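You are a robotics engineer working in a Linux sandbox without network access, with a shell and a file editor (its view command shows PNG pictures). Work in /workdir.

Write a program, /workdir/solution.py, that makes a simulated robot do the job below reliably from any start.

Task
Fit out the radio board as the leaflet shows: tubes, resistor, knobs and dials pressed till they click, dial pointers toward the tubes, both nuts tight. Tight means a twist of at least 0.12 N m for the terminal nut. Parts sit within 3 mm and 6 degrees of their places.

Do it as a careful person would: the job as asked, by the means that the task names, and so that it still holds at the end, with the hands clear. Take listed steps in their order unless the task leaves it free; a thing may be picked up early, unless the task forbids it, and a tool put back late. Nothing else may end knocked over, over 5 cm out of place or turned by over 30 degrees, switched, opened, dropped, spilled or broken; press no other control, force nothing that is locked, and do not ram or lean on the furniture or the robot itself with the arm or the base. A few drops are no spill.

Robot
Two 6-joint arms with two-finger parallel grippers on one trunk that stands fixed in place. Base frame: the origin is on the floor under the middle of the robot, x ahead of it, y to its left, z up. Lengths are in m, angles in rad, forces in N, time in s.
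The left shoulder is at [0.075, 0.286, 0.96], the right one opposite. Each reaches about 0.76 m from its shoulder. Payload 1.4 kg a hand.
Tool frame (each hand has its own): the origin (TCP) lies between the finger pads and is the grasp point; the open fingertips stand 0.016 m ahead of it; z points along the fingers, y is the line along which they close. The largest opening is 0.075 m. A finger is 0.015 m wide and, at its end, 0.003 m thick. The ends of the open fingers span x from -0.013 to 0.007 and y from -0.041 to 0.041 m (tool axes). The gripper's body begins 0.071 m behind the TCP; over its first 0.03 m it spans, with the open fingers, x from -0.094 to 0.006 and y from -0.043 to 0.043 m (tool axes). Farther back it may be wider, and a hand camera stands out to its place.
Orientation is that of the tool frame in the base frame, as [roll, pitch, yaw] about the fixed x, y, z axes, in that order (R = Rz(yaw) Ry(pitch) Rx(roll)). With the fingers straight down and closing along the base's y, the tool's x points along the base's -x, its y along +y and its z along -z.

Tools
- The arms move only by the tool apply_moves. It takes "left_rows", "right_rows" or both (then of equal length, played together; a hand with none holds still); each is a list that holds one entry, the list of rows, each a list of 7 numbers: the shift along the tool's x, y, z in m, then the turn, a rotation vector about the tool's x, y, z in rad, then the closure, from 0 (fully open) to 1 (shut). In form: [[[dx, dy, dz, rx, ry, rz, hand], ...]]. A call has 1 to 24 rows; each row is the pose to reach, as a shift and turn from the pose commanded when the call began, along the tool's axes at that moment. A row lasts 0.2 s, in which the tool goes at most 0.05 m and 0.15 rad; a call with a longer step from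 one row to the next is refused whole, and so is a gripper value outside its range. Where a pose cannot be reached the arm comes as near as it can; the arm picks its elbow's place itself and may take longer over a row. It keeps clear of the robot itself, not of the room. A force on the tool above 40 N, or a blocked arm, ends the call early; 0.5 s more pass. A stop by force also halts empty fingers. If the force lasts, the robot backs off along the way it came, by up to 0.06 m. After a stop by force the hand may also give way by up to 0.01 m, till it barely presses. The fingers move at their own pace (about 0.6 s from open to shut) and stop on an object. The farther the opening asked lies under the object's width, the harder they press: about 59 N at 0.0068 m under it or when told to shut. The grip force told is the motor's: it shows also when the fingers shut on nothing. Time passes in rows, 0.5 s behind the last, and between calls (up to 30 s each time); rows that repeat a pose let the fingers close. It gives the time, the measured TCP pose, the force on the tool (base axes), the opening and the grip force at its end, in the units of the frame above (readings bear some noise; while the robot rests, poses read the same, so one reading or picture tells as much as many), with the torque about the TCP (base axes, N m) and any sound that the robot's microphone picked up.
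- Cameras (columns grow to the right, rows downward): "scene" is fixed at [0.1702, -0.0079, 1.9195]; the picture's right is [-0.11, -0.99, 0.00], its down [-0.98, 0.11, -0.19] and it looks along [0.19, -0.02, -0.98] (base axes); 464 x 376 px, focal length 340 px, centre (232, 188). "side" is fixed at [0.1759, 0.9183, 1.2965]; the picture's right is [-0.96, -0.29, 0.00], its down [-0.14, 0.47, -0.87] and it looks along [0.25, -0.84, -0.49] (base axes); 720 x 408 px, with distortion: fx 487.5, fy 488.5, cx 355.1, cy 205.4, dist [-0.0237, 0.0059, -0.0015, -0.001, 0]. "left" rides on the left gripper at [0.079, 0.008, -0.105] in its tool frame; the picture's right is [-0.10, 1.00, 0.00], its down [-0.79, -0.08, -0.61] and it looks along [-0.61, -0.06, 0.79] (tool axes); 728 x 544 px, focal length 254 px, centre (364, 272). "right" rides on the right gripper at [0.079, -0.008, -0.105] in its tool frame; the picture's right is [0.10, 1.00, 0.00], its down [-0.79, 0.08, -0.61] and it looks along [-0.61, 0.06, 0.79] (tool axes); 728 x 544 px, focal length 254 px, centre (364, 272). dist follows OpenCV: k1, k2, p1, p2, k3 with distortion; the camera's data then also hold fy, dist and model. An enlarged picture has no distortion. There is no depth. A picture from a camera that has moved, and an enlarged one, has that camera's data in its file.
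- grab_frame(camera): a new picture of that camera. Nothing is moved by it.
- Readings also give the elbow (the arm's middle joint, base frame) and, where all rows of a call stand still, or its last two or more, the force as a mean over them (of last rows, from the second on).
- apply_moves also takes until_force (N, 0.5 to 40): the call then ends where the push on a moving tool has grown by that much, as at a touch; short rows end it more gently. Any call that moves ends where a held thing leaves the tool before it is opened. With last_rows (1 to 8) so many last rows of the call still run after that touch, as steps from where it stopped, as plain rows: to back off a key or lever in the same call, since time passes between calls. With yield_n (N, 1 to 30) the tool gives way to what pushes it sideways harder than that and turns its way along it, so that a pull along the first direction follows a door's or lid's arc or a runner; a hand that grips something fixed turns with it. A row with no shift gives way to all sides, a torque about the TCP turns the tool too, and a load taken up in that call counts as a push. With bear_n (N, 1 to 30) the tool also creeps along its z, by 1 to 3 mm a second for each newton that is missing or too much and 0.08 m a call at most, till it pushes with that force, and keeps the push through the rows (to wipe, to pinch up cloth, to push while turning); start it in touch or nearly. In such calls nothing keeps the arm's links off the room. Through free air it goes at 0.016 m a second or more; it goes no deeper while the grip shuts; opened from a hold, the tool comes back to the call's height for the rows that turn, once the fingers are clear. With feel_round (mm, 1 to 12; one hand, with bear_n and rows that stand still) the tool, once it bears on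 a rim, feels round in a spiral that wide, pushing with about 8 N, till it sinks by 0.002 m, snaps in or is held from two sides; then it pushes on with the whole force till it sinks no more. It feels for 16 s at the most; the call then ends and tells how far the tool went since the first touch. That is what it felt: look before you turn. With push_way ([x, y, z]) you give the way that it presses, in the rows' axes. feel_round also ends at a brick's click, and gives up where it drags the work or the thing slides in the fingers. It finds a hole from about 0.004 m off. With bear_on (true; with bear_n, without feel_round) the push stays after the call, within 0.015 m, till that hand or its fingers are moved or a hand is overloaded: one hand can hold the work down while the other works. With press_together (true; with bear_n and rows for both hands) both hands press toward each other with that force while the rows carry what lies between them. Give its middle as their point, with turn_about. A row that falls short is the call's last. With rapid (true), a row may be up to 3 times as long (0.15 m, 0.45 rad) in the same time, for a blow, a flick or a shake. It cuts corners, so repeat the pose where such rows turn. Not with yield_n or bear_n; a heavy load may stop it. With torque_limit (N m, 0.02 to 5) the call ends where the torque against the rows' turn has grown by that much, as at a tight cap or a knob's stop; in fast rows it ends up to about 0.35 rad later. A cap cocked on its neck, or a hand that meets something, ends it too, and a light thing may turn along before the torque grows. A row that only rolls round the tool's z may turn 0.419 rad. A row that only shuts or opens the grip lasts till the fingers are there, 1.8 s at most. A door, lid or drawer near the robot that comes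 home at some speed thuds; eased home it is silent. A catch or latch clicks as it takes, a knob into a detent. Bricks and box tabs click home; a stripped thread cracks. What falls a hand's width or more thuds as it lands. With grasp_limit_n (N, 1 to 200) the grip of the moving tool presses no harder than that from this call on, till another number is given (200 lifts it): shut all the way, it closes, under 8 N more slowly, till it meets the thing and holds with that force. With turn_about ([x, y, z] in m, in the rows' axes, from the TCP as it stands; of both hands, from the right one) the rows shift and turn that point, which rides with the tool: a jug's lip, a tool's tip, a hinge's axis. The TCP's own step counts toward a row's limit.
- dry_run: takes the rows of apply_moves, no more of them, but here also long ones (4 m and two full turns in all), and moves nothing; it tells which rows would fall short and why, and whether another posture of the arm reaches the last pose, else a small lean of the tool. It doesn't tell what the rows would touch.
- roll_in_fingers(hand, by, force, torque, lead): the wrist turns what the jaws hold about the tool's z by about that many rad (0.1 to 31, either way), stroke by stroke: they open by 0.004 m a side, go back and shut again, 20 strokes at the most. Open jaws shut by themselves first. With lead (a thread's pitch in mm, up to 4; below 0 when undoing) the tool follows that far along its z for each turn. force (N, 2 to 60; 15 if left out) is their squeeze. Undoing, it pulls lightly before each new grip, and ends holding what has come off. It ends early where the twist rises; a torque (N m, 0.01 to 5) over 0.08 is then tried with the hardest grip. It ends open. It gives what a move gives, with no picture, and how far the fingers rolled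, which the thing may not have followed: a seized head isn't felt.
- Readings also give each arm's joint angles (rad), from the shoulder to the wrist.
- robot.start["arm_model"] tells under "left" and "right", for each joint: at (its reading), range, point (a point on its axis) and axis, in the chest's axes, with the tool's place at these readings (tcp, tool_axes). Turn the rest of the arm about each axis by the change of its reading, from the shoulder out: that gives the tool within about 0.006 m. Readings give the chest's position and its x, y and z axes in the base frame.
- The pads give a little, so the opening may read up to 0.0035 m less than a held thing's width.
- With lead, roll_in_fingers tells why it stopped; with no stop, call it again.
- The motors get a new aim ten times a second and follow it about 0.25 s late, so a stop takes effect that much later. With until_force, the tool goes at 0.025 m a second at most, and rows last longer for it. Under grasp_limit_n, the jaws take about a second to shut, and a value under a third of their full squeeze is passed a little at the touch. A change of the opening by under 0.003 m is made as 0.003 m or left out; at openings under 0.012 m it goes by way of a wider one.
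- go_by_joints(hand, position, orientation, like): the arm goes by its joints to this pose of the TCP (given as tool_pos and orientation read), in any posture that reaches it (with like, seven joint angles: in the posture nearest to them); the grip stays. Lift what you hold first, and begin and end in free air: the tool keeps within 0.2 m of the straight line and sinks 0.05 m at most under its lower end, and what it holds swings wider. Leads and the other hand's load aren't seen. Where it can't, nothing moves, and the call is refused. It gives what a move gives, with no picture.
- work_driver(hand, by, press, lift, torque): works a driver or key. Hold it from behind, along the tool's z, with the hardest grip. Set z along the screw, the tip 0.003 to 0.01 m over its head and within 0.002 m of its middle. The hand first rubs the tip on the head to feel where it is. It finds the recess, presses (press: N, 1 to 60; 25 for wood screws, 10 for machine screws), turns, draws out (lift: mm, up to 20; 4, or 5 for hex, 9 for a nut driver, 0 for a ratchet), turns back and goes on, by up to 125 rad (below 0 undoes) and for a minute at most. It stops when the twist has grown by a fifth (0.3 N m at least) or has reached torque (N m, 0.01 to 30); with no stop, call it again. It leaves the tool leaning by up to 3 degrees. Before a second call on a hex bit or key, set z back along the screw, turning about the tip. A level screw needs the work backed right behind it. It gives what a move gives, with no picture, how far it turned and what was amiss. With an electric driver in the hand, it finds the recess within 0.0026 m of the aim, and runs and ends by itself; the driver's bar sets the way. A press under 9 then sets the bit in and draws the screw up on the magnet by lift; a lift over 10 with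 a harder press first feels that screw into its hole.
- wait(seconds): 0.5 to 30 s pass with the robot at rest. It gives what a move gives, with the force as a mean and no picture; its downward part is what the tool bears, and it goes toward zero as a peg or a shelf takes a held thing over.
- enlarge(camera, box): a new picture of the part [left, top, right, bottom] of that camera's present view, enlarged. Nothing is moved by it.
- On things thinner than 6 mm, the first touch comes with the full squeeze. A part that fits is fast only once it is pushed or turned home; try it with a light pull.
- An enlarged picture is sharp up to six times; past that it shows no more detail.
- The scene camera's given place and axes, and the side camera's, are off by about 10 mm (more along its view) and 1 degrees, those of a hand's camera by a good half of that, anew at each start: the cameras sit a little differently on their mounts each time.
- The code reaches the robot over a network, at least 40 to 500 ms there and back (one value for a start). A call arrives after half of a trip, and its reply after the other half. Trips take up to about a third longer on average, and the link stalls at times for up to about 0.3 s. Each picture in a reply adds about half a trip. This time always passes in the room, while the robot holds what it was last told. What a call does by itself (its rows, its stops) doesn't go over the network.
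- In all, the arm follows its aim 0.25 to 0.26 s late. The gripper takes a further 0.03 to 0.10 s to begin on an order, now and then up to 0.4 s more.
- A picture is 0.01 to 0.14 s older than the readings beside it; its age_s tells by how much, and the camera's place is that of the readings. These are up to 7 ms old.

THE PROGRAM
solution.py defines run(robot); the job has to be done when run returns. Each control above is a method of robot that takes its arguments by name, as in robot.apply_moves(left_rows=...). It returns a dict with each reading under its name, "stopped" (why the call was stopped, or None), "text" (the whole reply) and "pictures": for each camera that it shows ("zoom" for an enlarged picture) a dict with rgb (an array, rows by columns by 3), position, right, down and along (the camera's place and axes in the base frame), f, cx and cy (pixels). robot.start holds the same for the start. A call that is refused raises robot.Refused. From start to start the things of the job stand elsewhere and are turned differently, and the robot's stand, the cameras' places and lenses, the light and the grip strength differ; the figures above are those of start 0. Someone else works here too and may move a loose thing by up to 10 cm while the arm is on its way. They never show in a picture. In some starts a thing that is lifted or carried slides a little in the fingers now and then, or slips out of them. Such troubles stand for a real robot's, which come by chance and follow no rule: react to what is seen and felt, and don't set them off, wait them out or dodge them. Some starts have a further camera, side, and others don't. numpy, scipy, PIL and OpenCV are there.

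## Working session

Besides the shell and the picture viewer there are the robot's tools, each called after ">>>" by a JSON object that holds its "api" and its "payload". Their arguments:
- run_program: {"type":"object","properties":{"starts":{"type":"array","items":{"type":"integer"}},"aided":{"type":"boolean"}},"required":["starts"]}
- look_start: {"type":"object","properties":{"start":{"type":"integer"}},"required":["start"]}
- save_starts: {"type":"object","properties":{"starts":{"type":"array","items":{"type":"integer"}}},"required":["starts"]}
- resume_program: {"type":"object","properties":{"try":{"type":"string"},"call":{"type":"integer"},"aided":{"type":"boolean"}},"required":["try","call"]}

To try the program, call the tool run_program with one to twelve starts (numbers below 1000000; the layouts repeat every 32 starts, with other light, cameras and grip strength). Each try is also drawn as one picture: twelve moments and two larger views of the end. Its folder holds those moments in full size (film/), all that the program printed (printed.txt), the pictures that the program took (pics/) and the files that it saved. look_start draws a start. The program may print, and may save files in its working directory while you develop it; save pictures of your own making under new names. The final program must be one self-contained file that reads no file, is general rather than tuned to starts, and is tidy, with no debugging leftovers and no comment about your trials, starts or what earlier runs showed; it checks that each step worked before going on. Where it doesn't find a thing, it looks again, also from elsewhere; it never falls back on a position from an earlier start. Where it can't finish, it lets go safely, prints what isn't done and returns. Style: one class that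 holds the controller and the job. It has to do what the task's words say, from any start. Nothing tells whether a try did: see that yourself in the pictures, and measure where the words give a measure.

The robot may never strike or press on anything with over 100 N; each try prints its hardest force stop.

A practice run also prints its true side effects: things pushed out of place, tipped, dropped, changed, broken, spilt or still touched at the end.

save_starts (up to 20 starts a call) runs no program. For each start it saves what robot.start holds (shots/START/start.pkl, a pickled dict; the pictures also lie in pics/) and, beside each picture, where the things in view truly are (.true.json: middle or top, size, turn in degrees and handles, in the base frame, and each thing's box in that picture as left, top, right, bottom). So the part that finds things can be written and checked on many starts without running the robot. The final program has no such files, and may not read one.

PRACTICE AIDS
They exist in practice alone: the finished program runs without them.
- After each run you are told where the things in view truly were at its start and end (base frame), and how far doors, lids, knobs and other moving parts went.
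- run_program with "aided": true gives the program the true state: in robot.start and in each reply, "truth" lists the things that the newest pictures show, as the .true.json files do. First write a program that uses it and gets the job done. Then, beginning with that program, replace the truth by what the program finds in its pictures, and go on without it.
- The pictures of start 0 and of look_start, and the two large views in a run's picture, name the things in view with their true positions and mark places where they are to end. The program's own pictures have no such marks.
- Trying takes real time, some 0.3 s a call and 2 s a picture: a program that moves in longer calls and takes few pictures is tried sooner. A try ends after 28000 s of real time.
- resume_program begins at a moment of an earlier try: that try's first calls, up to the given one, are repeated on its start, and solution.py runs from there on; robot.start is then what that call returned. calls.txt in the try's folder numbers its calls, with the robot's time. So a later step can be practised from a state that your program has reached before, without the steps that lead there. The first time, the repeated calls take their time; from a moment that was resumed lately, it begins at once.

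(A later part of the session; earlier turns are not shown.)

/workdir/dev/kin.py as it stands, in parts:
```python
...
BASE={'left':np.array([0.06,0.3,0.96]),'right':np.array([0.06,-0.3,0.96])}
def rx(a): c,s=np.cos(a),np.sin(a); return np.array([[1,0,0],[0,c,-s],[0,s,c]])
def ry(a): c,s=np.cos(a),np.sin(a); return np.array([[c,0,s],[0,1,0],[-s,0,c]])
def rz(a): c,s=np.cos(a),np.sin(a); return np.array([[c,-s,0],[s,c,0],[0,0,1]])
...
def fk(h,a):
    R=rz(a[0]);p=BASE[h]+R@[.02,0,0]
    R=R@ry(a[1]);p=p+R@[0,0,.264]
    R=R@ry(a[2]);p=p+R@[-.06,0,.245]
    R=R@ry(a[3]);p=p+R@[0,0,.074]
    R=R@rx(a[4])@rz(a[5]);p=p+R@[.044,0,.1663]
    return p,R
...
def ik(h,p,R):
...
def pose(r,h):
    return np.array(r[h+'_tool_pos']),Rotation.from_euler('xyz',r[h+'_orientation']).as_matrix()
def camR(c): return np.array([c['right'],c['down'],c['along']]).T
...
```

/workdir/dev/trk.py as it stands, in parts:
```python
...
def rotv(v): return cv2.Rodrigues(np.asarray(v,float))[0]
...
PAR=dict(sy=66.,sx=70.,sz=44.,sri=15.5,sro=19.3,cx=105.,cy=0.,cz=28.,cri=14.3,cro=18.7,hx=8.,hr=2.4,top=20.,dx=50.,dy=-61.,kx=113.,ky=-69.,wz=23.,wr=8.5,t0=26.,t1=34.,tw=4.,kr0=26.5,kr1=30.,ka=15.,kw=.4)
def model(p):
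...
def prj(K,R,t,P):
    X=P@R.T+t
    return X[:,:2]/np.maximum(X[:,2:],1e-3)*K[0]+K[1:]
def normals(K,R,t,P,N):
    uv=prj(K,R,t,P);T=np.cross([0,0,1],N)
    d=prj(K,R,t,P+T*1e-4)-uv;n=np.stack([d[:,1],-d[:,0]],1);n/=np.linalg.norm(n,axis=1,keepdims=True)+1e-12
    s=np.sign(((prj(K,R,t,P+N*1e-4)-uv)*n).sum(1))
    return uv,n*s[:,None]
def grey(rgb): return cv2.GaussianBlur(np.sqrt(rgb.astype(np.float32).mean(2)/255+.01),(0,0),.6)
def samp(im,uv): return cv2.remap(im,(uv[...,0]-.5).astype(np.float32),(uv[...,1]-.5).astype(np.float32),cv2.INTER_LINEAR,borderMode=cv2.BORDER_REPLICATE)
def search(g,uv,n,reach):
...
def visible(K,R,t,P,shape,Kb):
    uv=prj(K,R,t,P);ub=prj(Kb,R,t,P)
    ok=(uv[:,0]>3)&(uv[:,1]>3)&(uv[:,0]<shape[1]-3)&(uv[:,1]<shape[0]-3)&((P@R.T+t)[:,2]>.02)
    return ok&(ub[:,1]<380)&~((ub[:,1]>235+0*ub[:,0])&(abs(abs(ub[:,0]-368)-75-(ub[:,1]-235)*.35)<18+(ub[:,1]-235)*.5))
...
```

View /workdir/tmp/a.png

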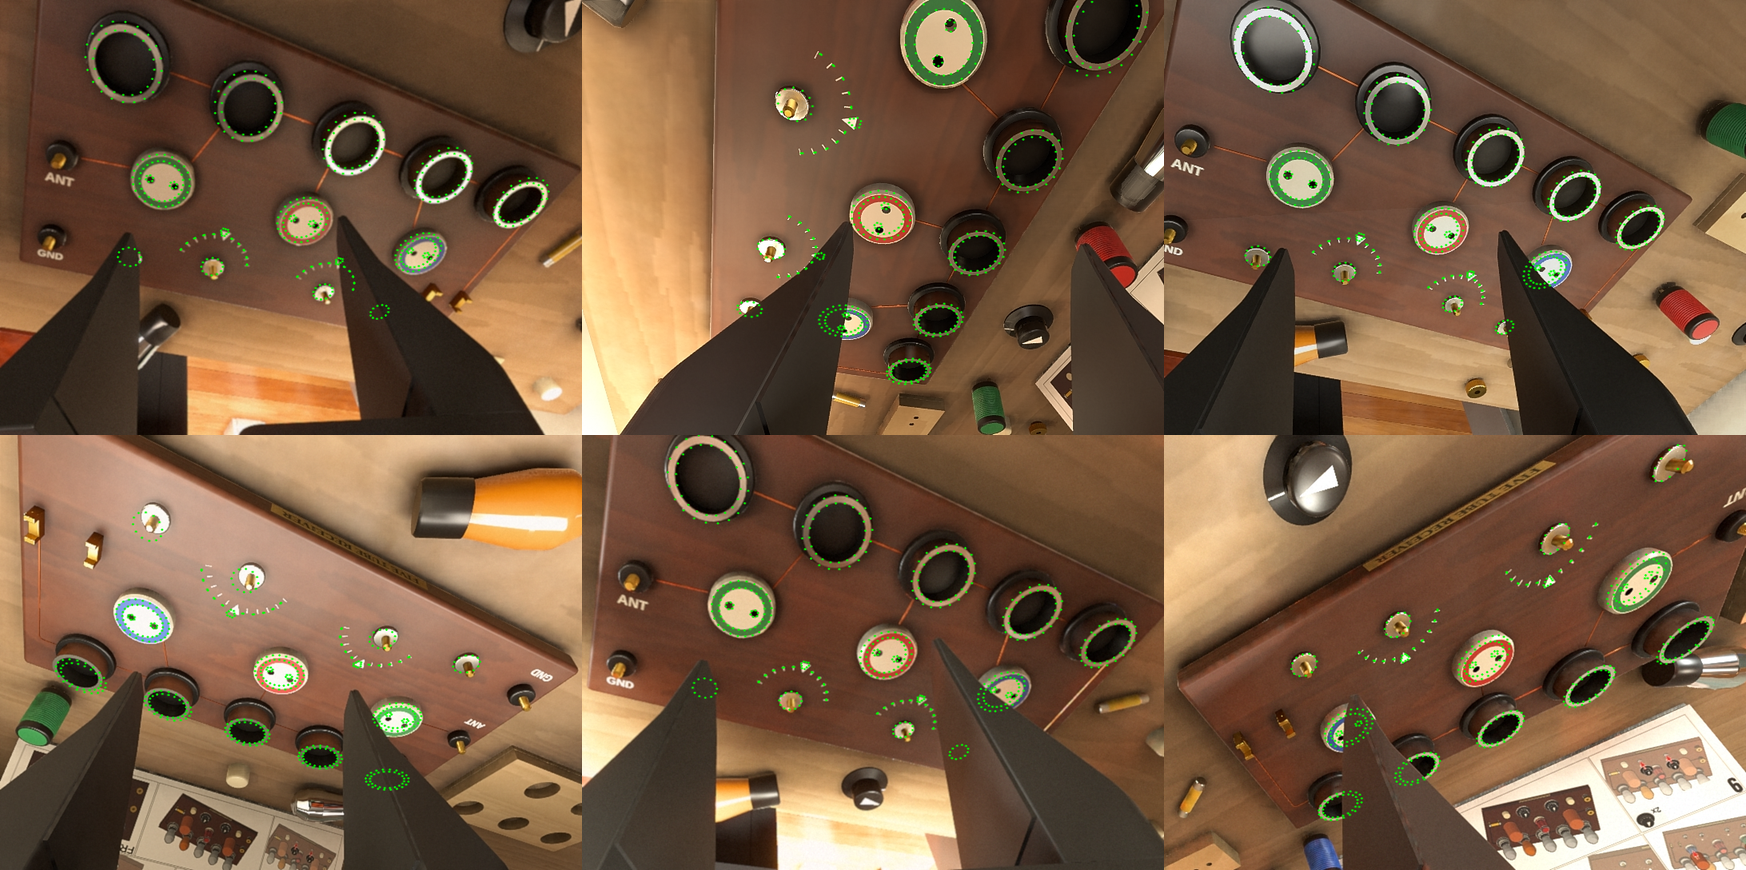

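```bash
cd /workdir/dev; cat > b3.py <<'EOF'
from trk import *
import sys;sys.path.append('..')
V=pickle.load(open('/tmp/V.pkl','rb'))
p=dict(PAR);p['dk']=0
free=[k for k in PAR if k not in('sx','cy','top')]
for v in V: v['g']=[grey(i[0]) for i in v['ims']]
for it,reach in enumerate((5,4,4,3,3,2,2,2,1.5,1.5)):
    M=model(p);dM=[]
    for k in free:
        q=dict(p);q[k]+=1e-3;dM.append((model(q)[0]-M[0])/1e-3)
    dM=np.array(dM);nf=len(free);A=np.eye(nf+1)*1e-3;b=np.zeros(nf+1);S=[];res=[]
    for v in V:
        R,t=v['R'],v['t'];Js=[];Gs=[];offs=[];ws=[];tg=[]
        for g,(rgb,K) in zip(v['g'],v['ims']):
            ok=visible(K,R,t,M[0],rgb.shape,v['ims'][0][1])
            P,N=M[0][ok],M[1][ok];k=K[0]/254
            uv,n=normals(K,R,t,P,N);off,s=search(g,uv,n,reach*(1+k)/2)
            X=P@R.T+t;iz=1/X[:,2];a=K[0]*iz[:,None]*np.c_[n,-(n*X[:,:2]).sum(1)*iz]
            Js.append(np.c_[np.cross(X,a),a]);Gs.append(np.c_[np.einsum('ni,fni->nf',a@R,dM[:,ok]),((uv-K[1:])*n).sum(1)*(it>4)]);offs.append(off)
            ws.append(np.clip(s/.04,0,1)**2/(1+(off/(.3*reach))**2)**2*(k**2)*np.where(M[2][ok]==7,(k>1)*1.,1));tg.append(M[2][ok])
        J,G,off,w=np.vstack(Js),np.vstack(Gs),np.concatenate(offs),np.concatenate(ws)
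        H=np.linalg.inv(J.T@(J*w[:,None])+np.eye(6));C=J.T@(G*w[:,None]);e=J.T@(w*off)
        A+=G.T@(G*w[:,None])-C.T@H@C;b+=G.T@(w*off)-C.T@H@e;S.append((H,C,e));res.append(np.c_[off,w,np.concatenate(tg)]);v['H']=H
    d=np.linalg.solve(A,b);df=d[-1]
    if it>4: d=np.r_[np.linalg.solve(A[:-1,:-1],b[:-1]),0]
    for k,x in zip(free,d): p[k]+=x
    for v,(H,C,e) in zip(V,S):
        x=H@(e-C@d);D=rotv(x[:3]);v['R']=D@v['R'];v['t']=D@v['t']+x[3:]
    res=np.vstack(res)
    print(it,round(df,4),[round(float(np.median(abs(res[res[:,2]==k,0]))),2) for k in range(8)])
print({k:round(float(x),2) for k,x in p.items()})
for v in V: del v['g']
pickle.dump(V,open('/tmp/V2.pkl','wb'))
# mean rectified picture
def rect(h,s=4000):
    xs=np.arange(-.2,.2,1/s);ys=np.arange(.11,-.11,-1/s);Xg,Yg=np.meshgrid(xs,ys);P=np.stack([Xg,Yg,np.full_like(Xg,h)],-1).reshape(-1,3)
    acc=np.zeros((len(P),3));W=np.zeros(len(P))+1e-9
    for v in V[::2]:
        rgb,K=v['ims'][-1];ok=visible(K,v['R'],v['t'],P,rgb.shape,v['ims'][0][1]);uv=prj(K,v['R'],v['t'],P).reshape(*Xg.shape,2)
        c=-v['R'].T@v['t'];d=np.linalg.norm(P-c,axis=1);w=ok*((c[2]-h)/d/d*K[0])**3
        acc+=samp(rgb,uv).reshape(-1,3)*w[:,None];W+=w
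    im=(acc/W[:,None]).reshape(*Xg.shape,3).astype(np.uint8).copy()
    for x in range(-200,201,10): cv2.line(im,(800+x*4,0),(800+x*4,880),(255,255,0) if x%50==0 else (90,90,40),1) if x%50==0 else cv2.line(im,(800+x*4,0),(800+x*4,15),(255,255,0))
    for y in range(-100,101,50): cv2.line(im,(0,440-y*4),(1600,440-y*4),(255,255,0))
    return im
cv2.imwrite('../tmp/a.png',rect(.02)[...,::-1])
EOF
time python3 b3.py
```

```text
0 0.0 [0.53, 0.76, 1.07, 1.33, 0.99, 1.89, 1.68, 1.73]
1 0.0 [0.39, 0.46, 0.65, 0.82, 0.67, 1.25, 0.94, 1.02]
2 0.0 [0.36, 0.41, 0.49, 0.62, 0.55, 1.12, 0.77, 0.92]
3 0.0 [0.34, 0.35, 0.39, 0.47, 0.45, 0.97, 0.57, 0.74]
4 0.0 [0.33, 0.3, 0.3, 0.41, 0.37, 0.8, 0.38, 0.55]
5 -0.0002 [0.33, 0.27, 0.22, 0.35, 0.29, 0.56, 0.28, 0.46]
6 -0.0002 [0.32, 0.27, 0.19, 0.34, 0.28, 0.51, 0.25, 0.44]
7 -0.0002 [0.32, 0.26, 0.18, 0.34, 0.28, 0.49, 0.24, 0.43]
8 -0.0001 [0.31, 0.25, 0.18, 0.33, 0.27, 0.47, 0.23, 0.42]
9 -0.0001 [0.31, 0.25, 0.18, 0.33, 0.27, 0.47, 0.22, 0.42]
{'sy': 64.01, 'sx': 70.0, 'sz': 39.76, 'sri': 15.19, 'sro': 18.69, 'cx': 105.0, 'cy': 0.0, 'cz': 29.68, 'cri': 13.6, 'cro': 18.14, 'hx': 7.98, 'hr': 2.26, 'top': 20.0, 'dx': 50.0, 'dy': -62.0, 'kx': 113.05, 'ky': -70.0, 'wz': 23.15, 'wr': 8.19, 't0': 24.24, 't1': 32.81, 'tw': 3.99, 'kr0': 26.5, 'kr1': 30.0, 'ka': 14.97, 'kw': 0.58, 'dk': 0.0}
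real	0m16.166s
user	0m27.770s
sys	0m0.519s
```

View /workdir/tmp/a.png

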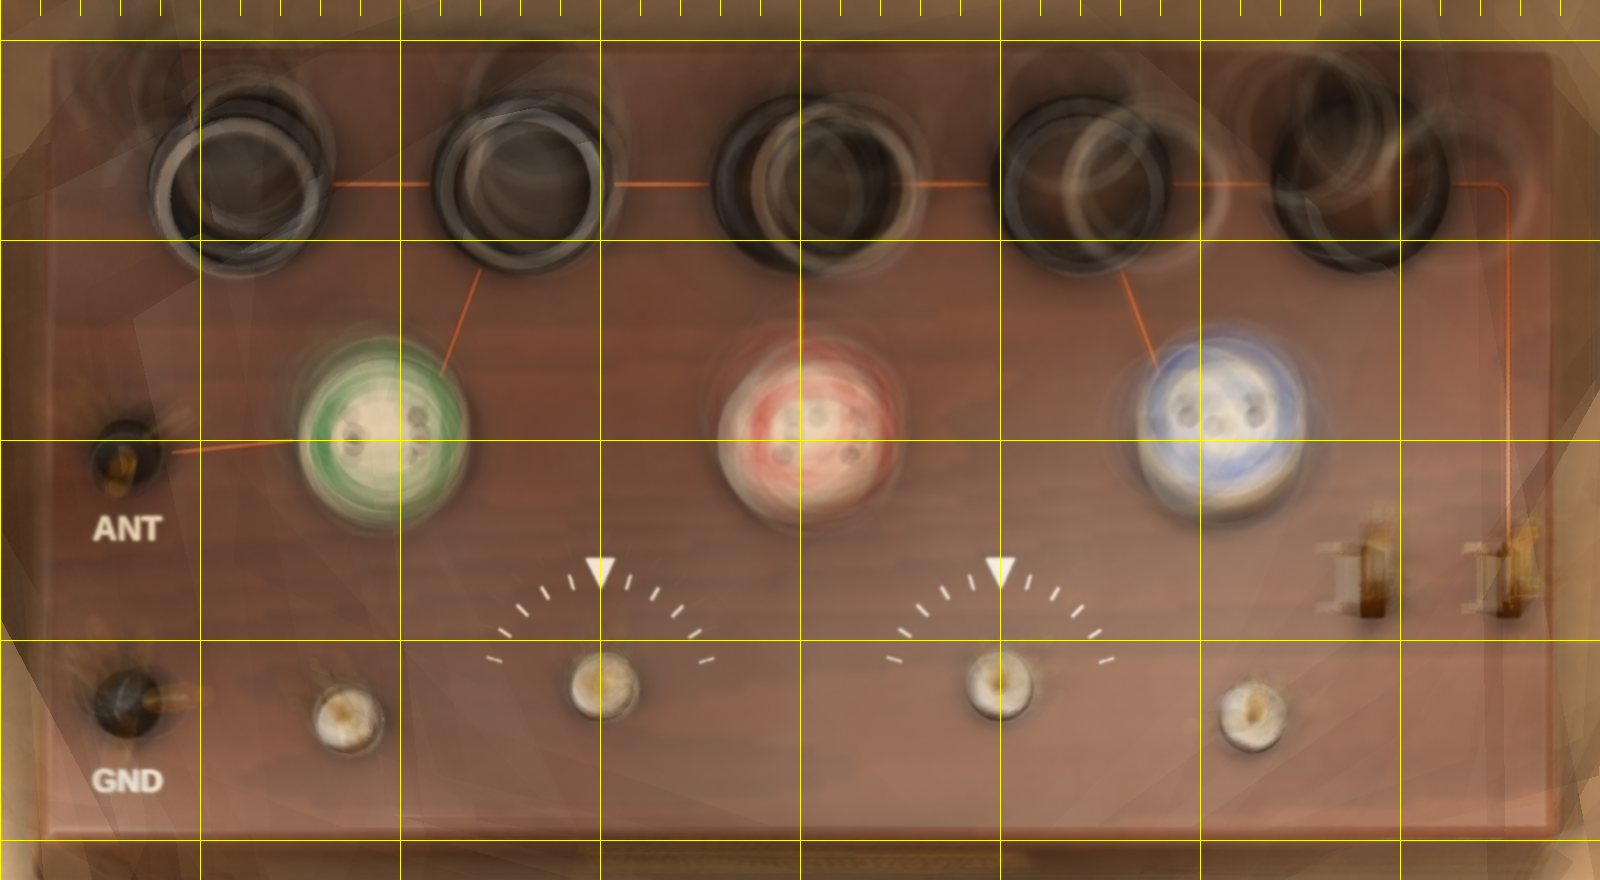

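```bash
cd /workdir/dev; cat > b4.py <<'EOF'
from trk import *
V=pickle.load(open('/tmp/V2.pkl','rb'))
def chain(h,a):
    P=[];A=[]
    P.append(BASE[h]);A.append([0,0,1.]);R=rz(a[0]);p=BASE[h]+R@[.02,0,0]
    P.append(p);A.append(R[:,1]);R=R@ry(a[1]);p=p+R@[0,0,.264]
    P.append(p);A.append(R[:,1]);R=R@ry(a[2]);p=p+R@[-.06,0,.245]
    P.append(p);A.append(R[:,1]);R=R@ry(a[3]);p=p+R@[0,0,.074]
    P.append(p);A.append(R[:,0]);R=R@rx(a[4]);P.append(p);A.append(R[:,2]);R=R@rz(a[5]);p=p+R@[.044,0,.1663]
    return np.array(P),np.array(A),p,R
for start in(0,6,7):
  for h in('left','right'):
    W=[v for v in V if v['start']==start and v['h']==h]
    rows=[]
    for v in W:
        p,R=pose(v['st'],h);a=ik(h,p,R);c=v['c']
        Rc=v['Rb']@v['R'].T;pc=v['B']+[0,0,0.004]-Rc@v['t']
        Rn=camR(c);U,_,Vt=np.linalg.svd(Rn);Rn=U@Vt
        w=Rotation.from_matrix(Rc@Rn.T).as_rotvec();dp=pc-c['position']
        P,A,_,_=chain(h,a);J=np.vstack([np.cross(A,c['position']-P).T,A.T])
        q=np.linalg.solve(J,np.r_[dp,w])
        rows.append(np.r_[np.degrees(a),dp*1e3,np.degrees(w),np.degrees(q)])
    rows=np.array(rows)
    if start==0: print(start,h);print(rows.round(1))
    print(start,h,rows[:,6:].mean(0).round(2),rows[:,6:].std(0).round(2))
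    print(R.T@(c['position']-p),(R.T@Rn).T.ravel())
EOF
python3 b4.py
```

```text
0 left
[[-35.9  40.9  65.2  66.6   3.4 113.1  11.  -10.1   2.4   1.7   1.   -4.9   0.3   2.8  -5.4   4.7  -0.2   5.3]
 [-44.5  30.   76.7  69.9  -5.7 -63.6 -10.   10.6   0.1   1.8   0.1  -4.6  -0.8  -0.9   1.1   0.7  -1.    3.9]
 [-52.8  12.5 112.7  29.5 -15.9 -42.7  -1.9  17.8  -2.7   3.7  -0.   -4.5   0.1  -0.5   1.2   0.8  -0.1   5.3]
 [-28.5  21.3  91.7  47.5   7.4  -3.8  -2.3  15.5   1.1   1.8  -0.9  -4.5   0.2  -1.8   2.1   0.4  -0.3   5.2]
 [-39.1  37.8  69.1  52.9 -18.8  34.6  11.2   6.5  10.    3.5   2.2  -4.5   0.5   1.1  -2.6   3.6   0.5   5.5]
 [-39.3  52.6  53.8  63.4   0.7 -60.8  -7.3  12.9   0.4   1.7   0.1  -4.7  -0.1  -0.9   1.2   0.9  -0.4   4.8]
 [-40.7  22.7  96.6  44.4   6.7 103.2  13.7  -6.2   3.7   2.5   0.5  -4.6   1.    2.1  -3.8   4.4   0.1   5.9]
 [-23.9  -5.4 123.8  35.2  12.    1.1  -5.8  10.2   1.7   2.9  -1.2  -4.   -1.   -1.9   1.2   1.7  -1.5   4.1]
 [-44.6  20.7 119.4  -4.3   4.  -35.6  10.8  20.1   7.3   3.    3.8  -4.6   3.1   1.3  -4.3   8.1   5.7   5.2]
 [-40.9  -0.9 122.3  40.9 -16.3 -21.2   5.4  15.7   9.    2.5   2.8  -5.    1.5   0.7  -1.6   2.8   1.9   6.5]
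 [-49.8  27.   95.7  45.7  -5.9 -92.6  -9.6   9.5  -3.2   2.6   0.1  -4.7  -0.3   0.1  -0.3   1.8  -0.7   4.6]
 [-36.3  38.9  76.2  63.6   0.1 -56.   -7.4  11.5   2.6   1.1   0.1  -4.7  -0.3  -0.9   0.8   0.9  -0.8   4.4]
 [-29.   61.3  39.3  68.7  18.2 -16.2   1.5  14.9   0.7   0.7  -0.2  -4.6   0.5   0.1  -0.5   2.2   0.3   5.3]
 [-52.9  37.   90.2  30.2 -28.3  27.3   8.3   8.6   8.1   4.4   0.8  -4.2   0.4  -0.4   0.8   0.9  -0.1   5.7]
 [-51.1  28.5  85.1  47.1  -0.6  12.9  11.9  12.2   3.7   2.6   0.2  -5.    0.9   0.2  -0.4   2.2   0.5   6. ]
 [-50.1  19.8 105.6  32.7  -4.7 -97.1 -14.    8.4 -10.8   3.2  -1.4  -4.7  -1.   -0.3   1.1   0.3  -1.5   4.6]
 [-58.8  36.   75.   52.4  -6.3  11.2  14.2  12.3   4.8   2.9   0.3  -4.8   1.1   0.1  -0.2   2.1   0.5   6. ]
 [-48.8  31.1  85.4  52.4  -2.1 -83.6 -12.4   9.7  -5.9   2.5  -0.8  -5.   -0.9  -0.4   0.9   0.7  -1.4   4.5]
 [-41.   29.5 104.3   7.8  20.8 108.6  10.   -5.1   4.9   3.1  -1.4  -4.    0.9   1.2  -3.1   5.    0.4   6.3]
 [-43.6  50.9  43.2  68.3  22.4 -33.   -1.   17.6  -6.    0.8  -2.1  -4.4   0.3  -2.9   5.6  -1.5  -0.5   5.5]
 [-20.1  19.9 111.6  28.3  25.8  30.1   8.6  12.2  -0.2   0.9  -0.8  -4.4   1.1   0.5  -0.9   2.7   0.8   6.2]
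 [-35.5  18.7  97.7  39.   14.9  83.6  17.5  -1.9   4.8   2.5   0.5  -4.6   1.3   2.8  -4.8   5.5   0.9   6.3]]
0 left [ 2.38  9.23  1.66  2.39  0.17 -4.59  0.4   0.1  -0.54  2.32  0.15  5.32] [9.64 7.9  5.03 0.95 1.35 0.28 0.94 1.4  2.54 2.13 1.47 0.73]
[ 0.0804  0.0065 -0.1049] [-0.0955  0.9954 -0.0007 -0.7878 -0.076  -0.6112 -0.6085 -0.0578  0.7915]
0 right
[[ 37.9  48.3  53.7  74.    6.5 108.2   2.4  -4.1  -8.5  -1.2  -0.5  -3.2  -0.1  -1.9   4.7  -2.1   1.5   2.9]
 [ 34.5   1.  119.1  31.3  14.   31.2   5.2   2.6  -2.1  -0.   -0.3  -3.3  -0.8   0.8  -0.5  -0.    1.4   2.2]
 [ 42.    1.2 121.4  30.1   4.9   8.8   4.1   4.6  -1.9  -0.6  -0.1  -3.7  -0.7   1.7  -1.2   0.1   1.8   2.5]
 [ 28.1  23.4  85.2  50.    7.9 -38.2  -0.4   7.5  -1.6  -0.3  -0.3  -3.4   0.5   2.   -2.5   0.7   1.8   3.5]
 [ 42.   11.1 112.6  30.2   1.3  60.    7.8   0.6  -5.8  -1.    0.3  -3.6  -1.    0.8   0.2  -0.1   1.6   2.1]
 [ 33.    3.4 139.9   0.9  -6.6  81.8   7.   -1.5  -6.9  -0.4   1.1  -3.1  -1.    1.2   0.7  -0.9   1.    1.8]
 [ 26.2  25.2  88.5  61.2   1.4  20.3   4.4   4.3  -4.6  -1.5  -0.4  -3.3  -0.4   1.2  -0.8  -0.1   1.8   2.8]
 [ 51.6  30.4  79.6  44.   28.2  94.7   5.6  -3.2  -6.3   0.2  -0.6  -2.9  -0.4  -0.6   2.3  -1.    1.4   2.4]
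 [ 26.7   5.1 106.8  55.3   3.3  54.2   5.7   0.1  -5.2  -1.1  -0.1  -3.5  -0.9   0.3   0.5  -0.3   1.6   2.3]
 [ 39.8   5.3 121.2  25.8  -4.5  16.5   4.2   5.   -2.2  -1.1   0.4  -3.7  -0.5   1.7  -1.2   0.2   2.    2.6]
 [ 39.5  -0.1 119.8  30.9  17.3   4.3   3.7   5.2  -1.2   0.1  -0.5  -3.3  -0.5   1.5  -1.4   0.1   1.6   2.4]
 [ 43.5  17.   99.4  31.5   7.1  57.2   7.3   0.7  -4.7  -0.5   0.4  -3.5  -0.9   0.7   0.1   0.1   1.5   2.2]
 [ 16.5   1.3 115.1  56.5  -4.6  25.1   5.1   2.5  -4.6  -1.5   0.1  -3.4  -0.7   1.1  -0.1  -0.6   1.8   2.5]
 [ 33.6  36.2  78.4  55.3  17.8 -11.3   2.8   5.9  -2.9  -0.8  -1.2  -3.4  -0.2   2.1  -2.7   1.    1.9   3.1]
 [ 46.   25.6  90.9  50.4  25.2 106.2   6.4  -6.7  -6.2  -0.2  -1.   -3.3  -0.7  -0.9   2.5  -1.1   1.4   2.5]
 [ 28.6   2.8 110.9  54.6 -13.2  16.9   4.5   5.4  -3.4  -1.9   0.5  -3.4  -0.4   1.6  -0.7  -0.3   2.    2.8]
 [ 38.6  23.9  89.1  57.8  -4.4  -8.3   1.3   6.8  -2.7  -1.8  -0.4  -3.6   0.    2.   -1.8   0.3   2.2   3.3]
 [ 51.5  23.2 112.6  18.2  37.2 109.6   7.3  -7.8  -4.8   0.6  -1.   -2.8  -0.9  -0.4   2.2  -1.6   1.2   2. ]
 [  6.   19.  107.   35.2 -20.9 -43.5   0.6   8.3   0.7  -0.6   1.3  -3.3   1.    1.6  -2.    0.2   1.8   4.2]
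 [ 11.4   9.6 112.4  49.7 -26.2 -58.5  -2.4   6.8   2.   -1.6   1.2  -3.3   1.3   1.1  -1.1  -0.7   2.    4.9]
 [ 46.7  14.9 122.3   4.2  22.4  54.5   7.7  -1.2  -2.4   0.5   0.1  -3.   -1.2   0.5   0.1  -0.2   0.8   1.8]
 [ 41.2  16.7 119.8   6.4  16.2 -15.8   1.9   6.3  -0.7   0.4  -0.2  -3.1  -0.1   1.6  -2.2   1.    1.7   2.7]]
0 right [ 4.19  2.18 -3.45 -0.66 -0.06 -3.33 -0.38  0.91 -0.23 -0.24  1.63  2.71] [2.7  4.55 2.51 0.74 0.67 0.23 0.63 1.02 1.79 0.76 0.33 0.74]
[ 0.0799 -0.0088 -0.1037] [ 0.0984  0.9951 -0.0038 -0.7879  0.0756 -0.6111 -0.6079  0.0631  0.7915]
6 left [-7.06  1.19 -3.3  -0.69 -1.5  -1.3  -0.84 -1.98  3.37 -2.97 -0.2   0.54] [6.03 3.82 4.7  0.32 0.88 0.23 0.84 0.9  1.94 1.66 0.81 0.72]
[ 0.0798  0.0074 -0.1047] [-0.0967  0.9953  0.0003 -0.7876 -0.0763 -0.6114 -0.6085 -0.0594  0.7913]
6 right [-3.89 -1.89 -0.36 -2.46 -0.05  3.05  1.05  0.2  -0.28  1.48  1.02 -2.57] [3.47 3.81 4.25 0.76 1.02 0.36 0.9  1.42 2.62 1.9  0.84 0.81]
[ 0.0788 -0.0075 -0.1034] [ 0.0984  0.9951  0.0018 -0.7868  0.0789 -0.6122 -0.6094  0.0588  0.7907]
7 left [ 5.14  1.1  -4.34  2.23 -0.45 -2.43 -0.06  1.76 -1.66  1.02 -1.12  2.92] [3.02 4.44 3.18 0.55 0.59 0.33 0.56 0.69 1.38 0.95 0.42 0.6 ]
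[ 0.0795  0.0066 -0.1048] [-0.0959  0.9954  0.0012 -0.7876 -0.0752 -0.6116 -0.6087 -0.0596  0.7912]
7 right [ 3.31 -4.44 -0.08 -1.94  2.88 -0.58 -1.11  1.93 -2.15  3.67 -0.54 -0.4 ] [7.12 4.05 3.68 1.11 0.41 0.35 0.83 1.3  2.02 1.42 0.47 0.86]
[ 0.079  -0.0081 -0.1033] [ 0.0972  0.9953  0.0004 -0.7859  0.077  -0.6136 -0.6107  0.0593  0.7896]
```

```bash
cd /workdir/dev; cat > b5.py <<'EOF'
from trk import *
V=pickle.load(open('/tmp/V2.pkl','rb'))
def chain(h,a):
    P=[];A=[]
    P.append(BASE[h]);A.append([0,0,1.]);R=rz(a[0]);p=BASE[h]+R@[.02,0,0]
    P.append(p);A.append(R[:,1]);R=R@ry(a[1]);p=p+R@[0,0,.264]
    P.append(p);A.append(R[:,1]);R=R@ry(a[2]);p=p+R@[-.06,0,.245]
    P.append(p);A.append(R[:,1]);R=R@ry(a[3]);p=p+R@[0,0,.074]
    P.append(p);A.append(R[:,0]);R=R@rx(a[4]);P.append(p);A.append(R[:,2]);R=R@rz(a[5]);p=p+R@[.044,0,.1663]
    return np.array(P),np.array(A),p,R
def torq(h,a):
    P,A,p,R=chain(h,a);ms=[(1.47,(P[1]+P[2])/2,1),(.98,(P[2]+P[3])/2,2),(.47,(P[3]+P[4])/2,3),(.4,P[4]+R[:,2]*.03,4),(.7,p+R@[-.035,0,-.08],5)]
    return np.array([sum(np.cross(c-P[j],[0,0,-9.81*m])@A[j] for m,c,k in ms if k>=j) for j in range(6)])
for start in(0,6,7):
  for h in('left','right'):
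    W=[v for v in V if v['start']==start and v['h']==h];D=[];prev=None
    for v in W:
        p,R=pose(v['st'],h);a=ik(h,p,R);c=v['c'];U,_,Vt=np.linalg.svd(camR(c));Rn=U@Vt
        D.append((a,R.T@(c['position']-p),R.T@Rn,v['R'],v['t'],torq(h,a),np.sign(a-prev) if prev is not None else 0*a));prev=a
    D=D[1:]
    def res(x,use):
        o=[]
        for a,pm,Rm,Rv,tv,tq,sg in D:
            b=a+x[:6]+use[0]*x[16:22]*tq+use[1]*x[22:28]*sg+use[2]*x[28:34]*(a-[0,.4,1.6,.8,0,0])
            p,R=fk(h,b);pc=p+R@(pm+x[6:9]);Rc=R@rotv(x[9:12])@Rm
            Rb=rz(x[15])@W[0]['Rb'];Ro=Rb@Rv.T;po=W[0]['B']+x[12:15]-Ro@tv
            tcp=Rm.T@-pm
            o.append(np.r_[(po+Ro@tcp-pc-Rc@tcp)*1e3,np.degrees(Rotation.from_matrix(Ro@Rc.T).as_rotvec())*3])
        return np.r_[np.ravel(o),x[:6]/.05,x[6:9]/.004,x[9:12]/.01,x[12:15]/[.0004,.0004,.003],x[15]/.005,x[16:22]/[.01,.01,.01,.03,.03,.03],x[22:28]/.01,x[28:34]/.02]
    for use in((0,0,0),(1,0,0),(1,1,0),(1,1,1)):
        s=least_squares(res,np.zeros(34),args=(use,));r=s.fun[:len(D)*6].reshape(-1,6);x=s.x
        print(start,h,use,(r.std(0)/[1,1,1,3,3,3]).round(2))
        if use==(1,1,0) or use==(1,1,1) and start==0: print('   off',np.degrees(x[:6]).round(2),'cam',(x[6:9]*1e3).round(1),np.degrees(x[9:12]).round(2),'B',(x[12:15]*1e3).round(1),'\n   k',np.degrees(x[16:22]).round(2),'bl',np.degrees(x[22:28]).round(2),x[28:34].round(3))
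EOF
time python3 b5.py
```

```text
0 left (0, 0, 0) [2.62 1.62 1.84 0.23 1.35 0.28]
0 left (1, 0, 0) [2.6  1.57 2.   0.31 1.24 0.28]
0 left (1, 1, 0) [2.51 1.58 1.72 0.3  1.24 0.28]
   off [ 0.15  0.59 -1.62  1.53 -0.28  4.87] cam [5.1 3.2 0.1] [ 0.41 -0.19  0.1 ] B [-0.4  0.3  1.2] 
   k [ 0.    0.03  0.11  1.25  0.26 -0.78] bl [-0.12 -0.1   0.05  0.01 -0.2   0.05] [0. 0. 0. 0. 0. 0.]
0 left (1, 1, 1) [2.52 1.36 1.62 0.3  1.24 0.32]
   off [-0.32 -0.48 -1.58  1.57 -0.29  4.85] cam [ 5.3  3.4 -1.2] [ 0.41 -0.14  0.1 ] B [-0.3  0.2  1.9] 
   k [ 0.    0.17  0.09  0.97  1.21 -1.08] bl [-0.1  -0.08  0.1   0.04 -0.21  0.06] [-0.011 -0.024 -0.006 -0.009  0.009 -0.   ]
0 right (0, 0, 0) [0.71 0.88 0.82 0.17 0.1  0.2 ]
0 right (1, 0, 0) [0.62 0.9  0.75 0.16 0.07 0.19]
0 right (1, 1, 0) [0.51 0.59 0.69 0.16 0.07 0.13]
   off [ 0.42 -0.17 -0.86  0.38  1.64  2.99] cam [-6.4 -3.7  4.8] [ 0.32 -0.15  0.3 ] B [-0.1 -0.1  4. ] 
   k [ 0.    0.04  0.15  0.33 -0.14 -0.14] bl [-0.11  0.02  0.05  0.   -0.08 -0.17] [0. 0. 0. 0. 0. 0.]
0 right (1, 1, 1) [0.53 0.57 0.65 0.16 0.07 0.14]
   off [ 0.48 -0.52 -0.98  0.47  1.65  2.96] cam [-6.4 -3.7  4.7] [ 0.31 -0.15  0.3 ] B [-0.  -0.1  4.2] 
   k [-0.    0.09  0.16  0.24 -0.26 -0.11] bl [-0.11  0.02  0.04 -0.01 -0.08 -0.2 ] [-0.002 -0.005  0.002  0.    -0.002  0.001]
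6 left (0, 0, 0) [2.06 1.03 2.43 0.17 0.78 0.26]
6 left (1, 0, 0) [1.77 0.98 2.14 0.26 0.8  0.28]
6 left (1, 1, 0) [1.64 0.89 1.86 0.28 0.8  0.27]
   off [-0.9  -2.47  0.41 -2.53 -0.09  0.84] cam [5.8 3.6 1.2] [-0.37  0.39 -0.1 ] B [ 0.8 -0.7  2.7] 
   k [-0.    0.18  0.25  0.07  0.89 -0.33] bl [-0.12 -0.2  -0.05 -0.06 -0.12  0.04] [0. 0. 0. 0. 0. 0.]
6 left (1, 1, 1) [1.55 0.8  1.83 0.25 0.78 0.27]
6 right (0, 0, 0) [1.96 1.12 1.97 0.19 0.97 0.13]
6 right (1, 0, 0) [1.82 1.06 1.95 0.2  0.94 0.15]
6 right (1, 1, 0) [1.67 0.79 1.77 0.22 0.95 0.17]
   off [ 0.22 -0.48 -1.71  0.68  0.95 -3.39] cam [6.5 6.3 3.9] [-0.27  0.51 -0.41] B [-0.1 -0.2 -1. ] 
   k [-0.    0.07  0.3   0.59  0.74  0.48] bl [-0.15 -0.12  0.   -0.03 -0.11  0.  ] [0. 0. 0. 0. 0. 0.]
6 right (1, 1, 1) [1.66 0.8  1.79 0.22 0.94 0.17]
7 left (0, 0, 0) [1.16 1.06 1.22 0.16 0.3  0.16]
7 left (1, 0, 0) [0.98 0.89 0.97 0.21 0.36 0.16]
7 left (1, 1, 0) [0.88 0.8  0.97 0.21 0.34 0.15]
   off [ 0.13  1.32 -1.19  0.65 -0.87  3.12] cam [-3.7 -1.4  5. ] [-0.08 -0.55  0.17] B [-0.6  0.6  1.6] 
   k [ 0.   -0.05  0.14  0.55 -0.14 -0.28] bl [-0.1  -0.    0.05  0.05 -0.12 -0.03] [0. 0. 0. 0. 0. 0.]
7 left (1, 1, 1) [0.74 0.66 1.   0.2  0.33 0.18]
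7 right (0, 0, 0) [1.02 1.7  1.55 0.21 0.15 0.26]
7 right (1, 0, 0) [0.89 1.61 1.1  0.27 0.16 0.26]
7 right (1, 1, 0) [0.75 1.24 1.04 0.27 0.16 0.26]
   off [-1.55  2.11 -2.    2.94 -0.83  0.39] cam [-3.   7.5  0.7] [ 0.51 -0.8  -0.29] B [-0.8 -0.3  2.1] 
   k [-0.   -0.08  0.22  0.6  -0.68  0.76] bl [-0.15 -0.03 -0.02 -0.08 -0.27 -0.04] [0. 0. 0. 0. 0. 0.]
7 right (1, 1, 1) [0.73 0.91 0.89 0.25 0.15 0.31]
real	0m11.431s
user	0m11.378s
sys	0m0.152s
```

```bash
cd /workdir/dev; python3 - <<'EOF'
s=open('b5.py').read()
s=s.replace("p,R=fk(h,b);pc","p,R=fk(h,b);Q=rotv(x[34:37]*use[3]);p=BASE[h]+Q@(p-BASE[h])+x[37:40]*use[3];R=Q@R;pc")
s=s.replace("x[6:9]/.004,x[9:12]/.01","x[6:9]/.008,x[9:12]/.02").replace("x[28:34]/.02]","x[28:34]/.02,x[34:37]/.03,x[37:40]/.005]").replace("np.zeros(34)","np.zeros(40)")
s=s.replace("((0,0,0),(1,0,0),(1,1,0),(1,1,1))","((0,0,0,1),(1,0,0,1),(1,1,0,1),(1,1,1,1))").replace("use==(1,1,0) or use==(1,1,1) and start==0","use==(1,1,0,1)").replace("x[28:34].round(3)","'base',np.degrees(x[34:37]).round(2),(x[37:40]*1e3).round(1)")
open('b5.py','w').write(s)
EOF
python3 b5.py
```

```text
0 left (0, 0, 0, 1) [2.47 1.12 1.54 0.25 1.34 0.21]
0 left (1, 0, 0, 1) [2.45 1.1  1.68 0.32 1.26 0.2 ]
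0 left (1, 1, 0, 1) [2.35 1.13 1.4  0.32 1.25 0.22]
   off [-0.01  0.23 -0.94  1.87  0.53  3.95] cam [ 5.3  4.8 -1.3] [ 0.5  -0.11  0.62] B [-0.   0.   1.3] 
   k [ 0.    0.07  0.08  0.99  0.76 -0.43] bl [-0.11 -0.08  0.04 -0.03 -0.2   0.06] base [ 0.21 -1.28 -0.  ] [ 4.6 -0.8 -3.7]
0 left (1, 1, 1, 1) [2.36 1.07 1.35 0.32 1.23 0.24]
0 right (0, 0, 0, 1) [0.52 0.62 0.32 0.1  0.1  0.11]
0 right (1, 0, 0, 1) [0.47 0.56 0.21 0.05 0.05 0.11]
0 right (1, 1, 0, 1) [0.37 0.4  0.18 0.03 0.06 0.06]
   off [0.23 0.54 0.08 0.41 1.07 2.99] cam [-6.7 -2.9  4.6] [0.33 0.03 0.61] B [-0.  -0.   1.4] 
   k [-0.    0.04  0.02  0.26  0.62  0.01] bl [-0.09 -0.01  0.01 -0.   -0.06 -0.04] base [-0.02 -1.31  0.08] [ 0.9  0.2 -3.8]
0 right (1, 1, 1, 1) [0.37 0.39 0.18 0.04 0.05 0.06]
6 left (0, 0, 0, 1) [1.75 0.94 1.82 0.12 0.77 0.17]
6 left (1, 0, 0, 1) [1.64 0.89 1.64 0.14 0.76 0.17]
6 left (1, 1, 0, 1) [1.34 0.75 1.44 0.15 0.76 0.18]
   off [-0.48  0.49 -2.03 -2.43  0.74  0.51] cam [5.4 3.3 3.5] [-0.44  0.54 -0.02] B [ 0.  -0.   0.1] 
   k [-0.    0.07  0.41  0.14  1.48 -0.55] bl [-0.16 -0.09  0.01 -0.06 -0.09  0.03] base [ 0.11 -1.24 -0.17] [-6.8  5.6 -0.4]
6 left (1, 1, 1, 1) [1.33 0.8  1.45 0.14 0.75 0.18]
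6 right (0, 0, 0, 1) [1.89 1.02 1.95 0.17 0.96 0.14]
6 right (1, 0, 0, 1) [1.73 0.93 1.88 0.17 0.95 0.19]
6 right (1, 1, 0, 1) [1.62 0.79 1.66 0.19 0.96 0.18]
   off [-0.14 -0.63 -0.93  0.58  0.59 -3.01] cam [6.5 5.7 3.4] [-0.32  0.56 -0.69] B [-0.  -0.  -0.2] 
   k [0.   0.08 0.25 0.51 1.27 0.16] bl [-0.12 -0.15 -0.05 -0.06 -0.07  0.02] base [-0.13 -0.52 -0.05] [0.  3.1 0.5]
6 right (1, 1, 1, 1) [1.62 0.8  1.66 0.17 0.95 0.19]
7 left (0, 0, 0, 1) [0.93 0.66 0.46 0.14 0.28 0.14]
7 left (1, 0, 0, 1) [0.9  0.57 0.51 0.12 0.26 0.14]
7 left (1, 1, 0, 1) [0.76 0.47 0.5  0.13 0.24 0.1 ]
   off [ 0.18 -0.19 -0.2   1.   -0.4   2.62] cam [-3.4 -0.1  2.7] [ 0.02 -0.5   0.41] B [-0.   0.   1.6] 
   k [-0.    0.03  0.15  0.24  0.36  0.02] bl [-0.1  -0.    0.03 -0.   -0.11 -0.03] base [ 0.2  -0.71  0.07] [ 4.5 -5.  -4.5]
7 left (1, 1, 1, 1) [0.74 0.45 0.47 0.12 0.24 0.09]
7 right (0, 0, 0, 1) [0.62 0.79 0.45 0.11 0.14 0.13]
7 right (1, 0, 0, 1) [0.59 0.75 0.41 0.09 0.08 0.12]
7 right (1, 1, 0, 1) [0.46 0.46 0.32 0.07 0.08 0.07]
   off [-0.27  1.08  0.27  3.19 -1.54  1.02] cam [-2.5  7.9 -1.4] [ 0.58 -0.6  -0.26] B [-0.1  0.   1.7] 
   k [0.   0.01 0.03 0.26 0.85 0.18] bl [-0.12 -0.05 -0.04 -0.08 -0.09 -0.04] base [-0.1  -1.47 -0.1 ] [12.4 -3.8 -4.6]
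7 right (1, 1, 1, 1) [0.46 0.45 0.31 0.07 0.08 0.07]
```

```bash
cd /workdir/dev; python3 - <<'EOF'
s=open('b5.py').read()
s=s[:s.index("    for use in(")]
s+='''    s=least_squares(res,np.zeros(40),args=((1,1,0,1),),loss='soft_l1');r=s.fun[:len(D)*6].reshape(-1,6)/[1,1,1,3,3,3]
    if (start,h) in((0,'left'),(6,'right'),(6,'left')):
        print(start,h)
        o=[]
        for d,e in zip(D,r):
            P,A,p,R=chain(h,d[0]);J=np.vstack([np.cross(A,p-P).T,A.T]);q=np.linalg.solve(J,np.r_[e[:3]/1e3,np.radians(e[3:])])
            o.append(np.r_[d[5][3:],np.degrees(q),e])
        o=np.array(o);print(o[np.argsort(o[:,0])].round(2))
'''
open('b6.py','w').write(s)
EOF
python3 b6.py
```

```text
0 left
[[ 0.01 -0.05  0.    0.02 -0.13  0.34 -0.41 -0.23 -0.05  0.63  0.51 -0.77  0.07 -0.29  0.08]
 [ 0.07  0.02  0.   -0.4  -0.5   0.8  -0.64 -0.47 -0.55 -1.37 -0.84 -0.39  0.04 -0.59  0.17]
 [ 0.25 -0.23  0.02  0.05  0.93 -1.84  1.33  0.18  0.14  0.14 -0.01  0.37  0.05  0.41 -0.11]
 [ 0.27 -0.06  0.01  0.03  0.09 -0.3   0.27  0.22 -0.03 -0.19 -0.3   0.71 -0.13  0.19  0.03]
 [ 0.32 -0.03  0.01 -0.23 -0.17  0.44 -0.59 -0.33 -0.05 -0.4  -0.77 -0.74 -0.03 -0.44 -0.12]
 [ 0.34  0.01  0.01  0.29  0.3  -0.45  0.4   0.47  0.2   0.82  0.24 -0.06 -0.07  0.5  -0.  ]
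 [ 0.42  0.09 -0.01  0.15  0.08 -0.29  0.3   0.02  0.18  1.07  0.7   0.62  0.12  0.04 -0.03]
 [ 0.44 -0.29  0.03 -0.08 -1.79  3.26 -1.91 -0.23  0.26 -1.81  1.76 -0.15 -0.16 -0.59 -0.24]
 [ 0.45  0.17 -0.01  1.32  1.62 -2.07  1.32  1.63  1.08  4.55 -0.28  0.75 -0.16  1.7  -0.16]
 [ 0.49 -0.02 -0.02  0.23 -0.15  0.18 -0.14  0.36  0.2   0.32  0.62  0.15 -0.3   0.09 -0.06]
 [ 0.5  -0.09  0.01 -0.27 -1.26  1.96 -1.34 -0.64 -0.29 -3.03  1.3  -0.78  0.17 -0.76  0.21]
 [ 0.5   0.02 -0.01  0.06  0.02 -0.21  0.21  0.13 -0.01  0.15 -0.03  0.71 -0.06  0.11  0.03]
 [ 0.51 -0.26  0.01 -0.09 -0.02  0.13 -0.12  0.05 -0.14 -0.68 -0.6  -0.3  -0.07  0.08  0.01]
 [ 0.52  0.25 -0.03 -0.11  0.66 -0.93  0.76 -0.12 -0.03  0.11 -0.92 -0.85  0.38  0.3  -0.04]
 [ 0.56  0.33 -0.03 -0.44 -0.28  0.84 -0.98 -0.74 -0.21 -1.6  -0.92 -0.1  -0.05 -0.8   0.01]
 [ 0.64 -0.    0.02 -0.08 -0.22  0.81 -0.95 -0.35  0.06 -0.03  0.64 -1.62 -0.05 -0.5  -0.01]
 [ 0.67  0.14  0.01  0.05  0.2  -0.18  0.17  0.04  0.02  0.2   0.09 -0.57  0.14  0.14  0.01]
 [ 0.68 -0.13  0.01 -1.91 -1.46  1.1  -0.21 -2.22 -1.92 -6.43 -2.94  0.66  0.98 -0.62  0.76]
 [ 0.69 -0.11 -0.02  0.22  0.87 -1.42  1.18  0.39  0.12  1.9  -0.63  0.05  0.1   0.67 -0.05]
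 [ 1.04 -0.15 -0.04  0.12 -0.11  0.27 -0.4   0.26 -0.12  0.11  0.32  0.31 -0.34  0.03  0.04]
 [ 1.13 -0.06  0.03  2.48  1.56 -5.68  8.1   4.95 -0.81  6.04  1.15  4.92 -0.1   5.76 -0.39]]
6 left
[[-0.01 -0.06  0.    0.05  0.08  0.   -0.08  0.03 -0.02  0.31  0.03 -0.47 -0.02  0.02  0.06]
 [ 0.01 -0.05  0.    0.   -0.1   0.13 -0.05  0.    0.01 -0.19  0.17  0.2  -0.02 -0.01 -0.01]
 [ 0.07  0.02  0.   -0.02  0.04 -0.06  0.03 -0.02 -0.01  0.04 -0.18  0.    0.02 -0.   -0.01]
 [ 0.24 -0.23  0.02 -0.01 -0.2   0.42 -0.4   0.07  0.   -0.27 -0.16 -0.26 -0.14 -0.13 -0.02]
 [ 0.26 -0.06  0.01 -0.07 -0.1   0.21 -0.18 -0.05 -0.07 -0.42 -0.18 -0.23 -0.01 -0.07  0.01]
 [ 0.31  0.05 -0.   -0.02 -0.16  0.25 -0.14 -0.05 -0.06 -0.28  0.22  0.08 -0.02 -0.06  0.05]
 [ 0.32 -0.03  0.01 -0.07  0.06 -0.07  0.03 -0.06 -0.07 -0.1  -0.36 -0.08  0.04 -0.02  0.01]
 [ 0.33  0.01  0.01 -0.01  0.01  0.02 -0.06 -0.12 -0.01  0.33  0.07 -0.14  0.05 -0.11  0.03]
 [ 0.41 -0.29  0.03  0.09  0.02  0.04 -0.07  0.18  0.05  0.29  0.11 -0.09 -0.13  0.09 -0.01]
 [ 0.41  0.09 -0.01  0.04 -0.02 -0.07  0.14 -0.02 -0.03  0.13  0.37  0.37  0.06  0.02  0.07]
 [ 0.44  0.18 -0.01  0.35  0.1   0.04  0.06  0.06  0.03  0.21  1.44 -0.6   0.09  0.19  0.3 ]
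 [ 0.49 -0.02 -0.02 -0.04  0.03 -0.09  0.02 -0.06 -0.05  0.2  -0.3   0.27  0.01 -0.05  0.02]
 [ 0.5  -0.09  0.01 -0.1  -0.2   0.31 -0.23 -0.14 -0.15 -0.64 -0.05 -0.27  0.03 -0.13  0.09]
 [ 0.5   0.02 -0.   -0.08 -0.06  0.05 -0.06 -0.07 -0.02 -0.21 -0.23  0.19 -0.02 -0.09 -0.04]
 [ 0.5   0.25 -0.03  0.01 -0.07  0.18 -0.24  0.09  0.05  0.02 -0.21 -0.39 -0.12 -0.04 -0.07]
 [ 0.55  0.34 -0.04 -0.18  0.06  0.1  -0.17 -0.14  0.04 -0.64 -0.69 -0.46  0.09 -0.11 -0.16]
 [ 0.64 -0.01  0.02 -0.02  0.03 -0.15  0.14 -0.02 -0.02  0.14 -0.23  0.39  0.03  0.01  0.01]
 [ 0.68  0.14  0.01  0.02  0.08  0.04 -0.05  0.03  0.1  -0.05  0.17 -0.56  0.08  0.04 -0.09]
 [ 0.69 -0.14  0.01 -0.12 -0.26  0.06  0.07 -0.11 -0.17 -0.56 -0.17  0.59 -0.01 -0.1   0.07]
 [ 1.05 -0.16 -0.04 -0.    0.04 -0.2   0.28 -0.04  0.01  0.26 -0.06  0.22  0.1   0.06  0.02]
 [ 1.14 -0.07  0.03  2.31  0.36 -4.35  6.68  3.8   0.34  6.29  1.57  8.29  0.08  3.62 -0.61]]
6 right
[[ 0.11  0.   -0.    0.08 -0.1   0.18 -0.1   0.13  0.08 -0.45 -0.08 -0.17 -0.09 -0.09 -0.01]
 [ 0.14 -0.03 -0.01 -0.1  -0.18  0.28 -0.23 -0.13 -0.09  0.27 -0.35  0.24  0.16  0.01  0.  ]
 [ 0.14 -0.03  0.01  0.01  0.38 -0.61  0.39 -0.04 -0.04  0.04  0.32 -0.47 -0.08  0.15  0.05]
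 [ 0.19  0.26 -0.01 -0.09  0.16 -0.16  0.16 -0.06 -0.1   0.3  -0.23 -0.07  0.    0.12  0.01]
 [ 0.2   0.04 -0.    0.06  0.23 -0.33  0.19 -0.1  -0.15 -0.    0.86  0.03 -0.01  0.11  0.23]
 [ 0.24 -0.22  0.02  0.12  0.14 -0.27  0.21 -0.05  0.1  -0.33  1.1   0.12  0.02  0.08  0.03]
 [ 0.33  0.01 -0.01 -0.08  0.03 -0.07 -0.01 -0.07 -0.04  0.46  0.03  0.22  0.08 -0.   -0.03]
 [ 0.39 -0.24 -0.02  0.01  0.01 -0.07  0.04 -0.01  0.01  0.03  0.21  0.21  0.02 -0.    0.  ]
 [ 0.41  0.1  -0.02  0.04  0.12 -0.11  0.06 -0.03  0.01  0.07  0.31  0.05 -0.01  0.07  0.03]
 [ 0.49  0.2  -0.   -0.02 -0.27  0.34 -0.23  0.02  0.06 -0.61 -0.33  0.15  0.03 -0.14 -0.08]
 [ 0.57 -0.13  0.02 -0.05 -0.21  0.2  -0.08 -0.07 -0.   -0.37 -0.43  0.44  0.11 -0.04 -0.02]
 [ 0.62 -0.05  0.02  0.12  0.08 -0.12  0.12  0.04  0.11 -0.2   0.59  0.12 -0.03  0.06 -0.  ]
 [ 0.7  -0.1  -0.02  0.16 -0.21  0.42 -0.37  0.15 -0.04 -0.92  0.33 -0.18  0.01 -0.21  0.13]
 [ 0.71 -0.34 -0.04  0.02  0.02  0.14 -0.19  0.06 -0.03 -0.08 -0.19 -0.5  -0.02 -0.06  0.01]
 [ 0.71  0.03 -0.02  0.09  0.04  0.03 -0.03  0.01 -0.13 -0.56  0.19 -0.41 -0.07 -0.02  0.2 ]
 [ 0.72 -0.04 -0.   -0.15 -0.22  0.47 -0.41 -0.07 -0.2   0.2  -1.09 -0.8   0.1  -0.11  0.06]
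 [ 0.72  0.06 -0.01 -0.05 -0.01  0.19 -0.18  0.01 -0.1   0.08 -0.58 -0.78 -0.04 -0.04  0.03]
 [ 0.75 -0.12 -0.   -0.19 -0.06  0.01  0.03 -0.07  0.03  0.5  -0.82  0.19  0.07  0.04 -0.19]
 [ 0.76 -0.18  0.01 -0.08  0.03 -0.01 -0.02  0.01  0.1   0.33 -0.24 -0.14  0.04  0.02 -0.17]
 [ 0.9   0.1   0.01 -0.06 -0.15  0.16 -0.11 -0.04 -0.04 -0.11 -0.41  0.27  0.06 -0.1  -0.01]
 [ 1.   -0.18 -0.02 -2.28  1.09 -6.21  8.37 -3.84  0.99  8.21  1.9   8.65 -0.28  4.57 -0.58]]
```

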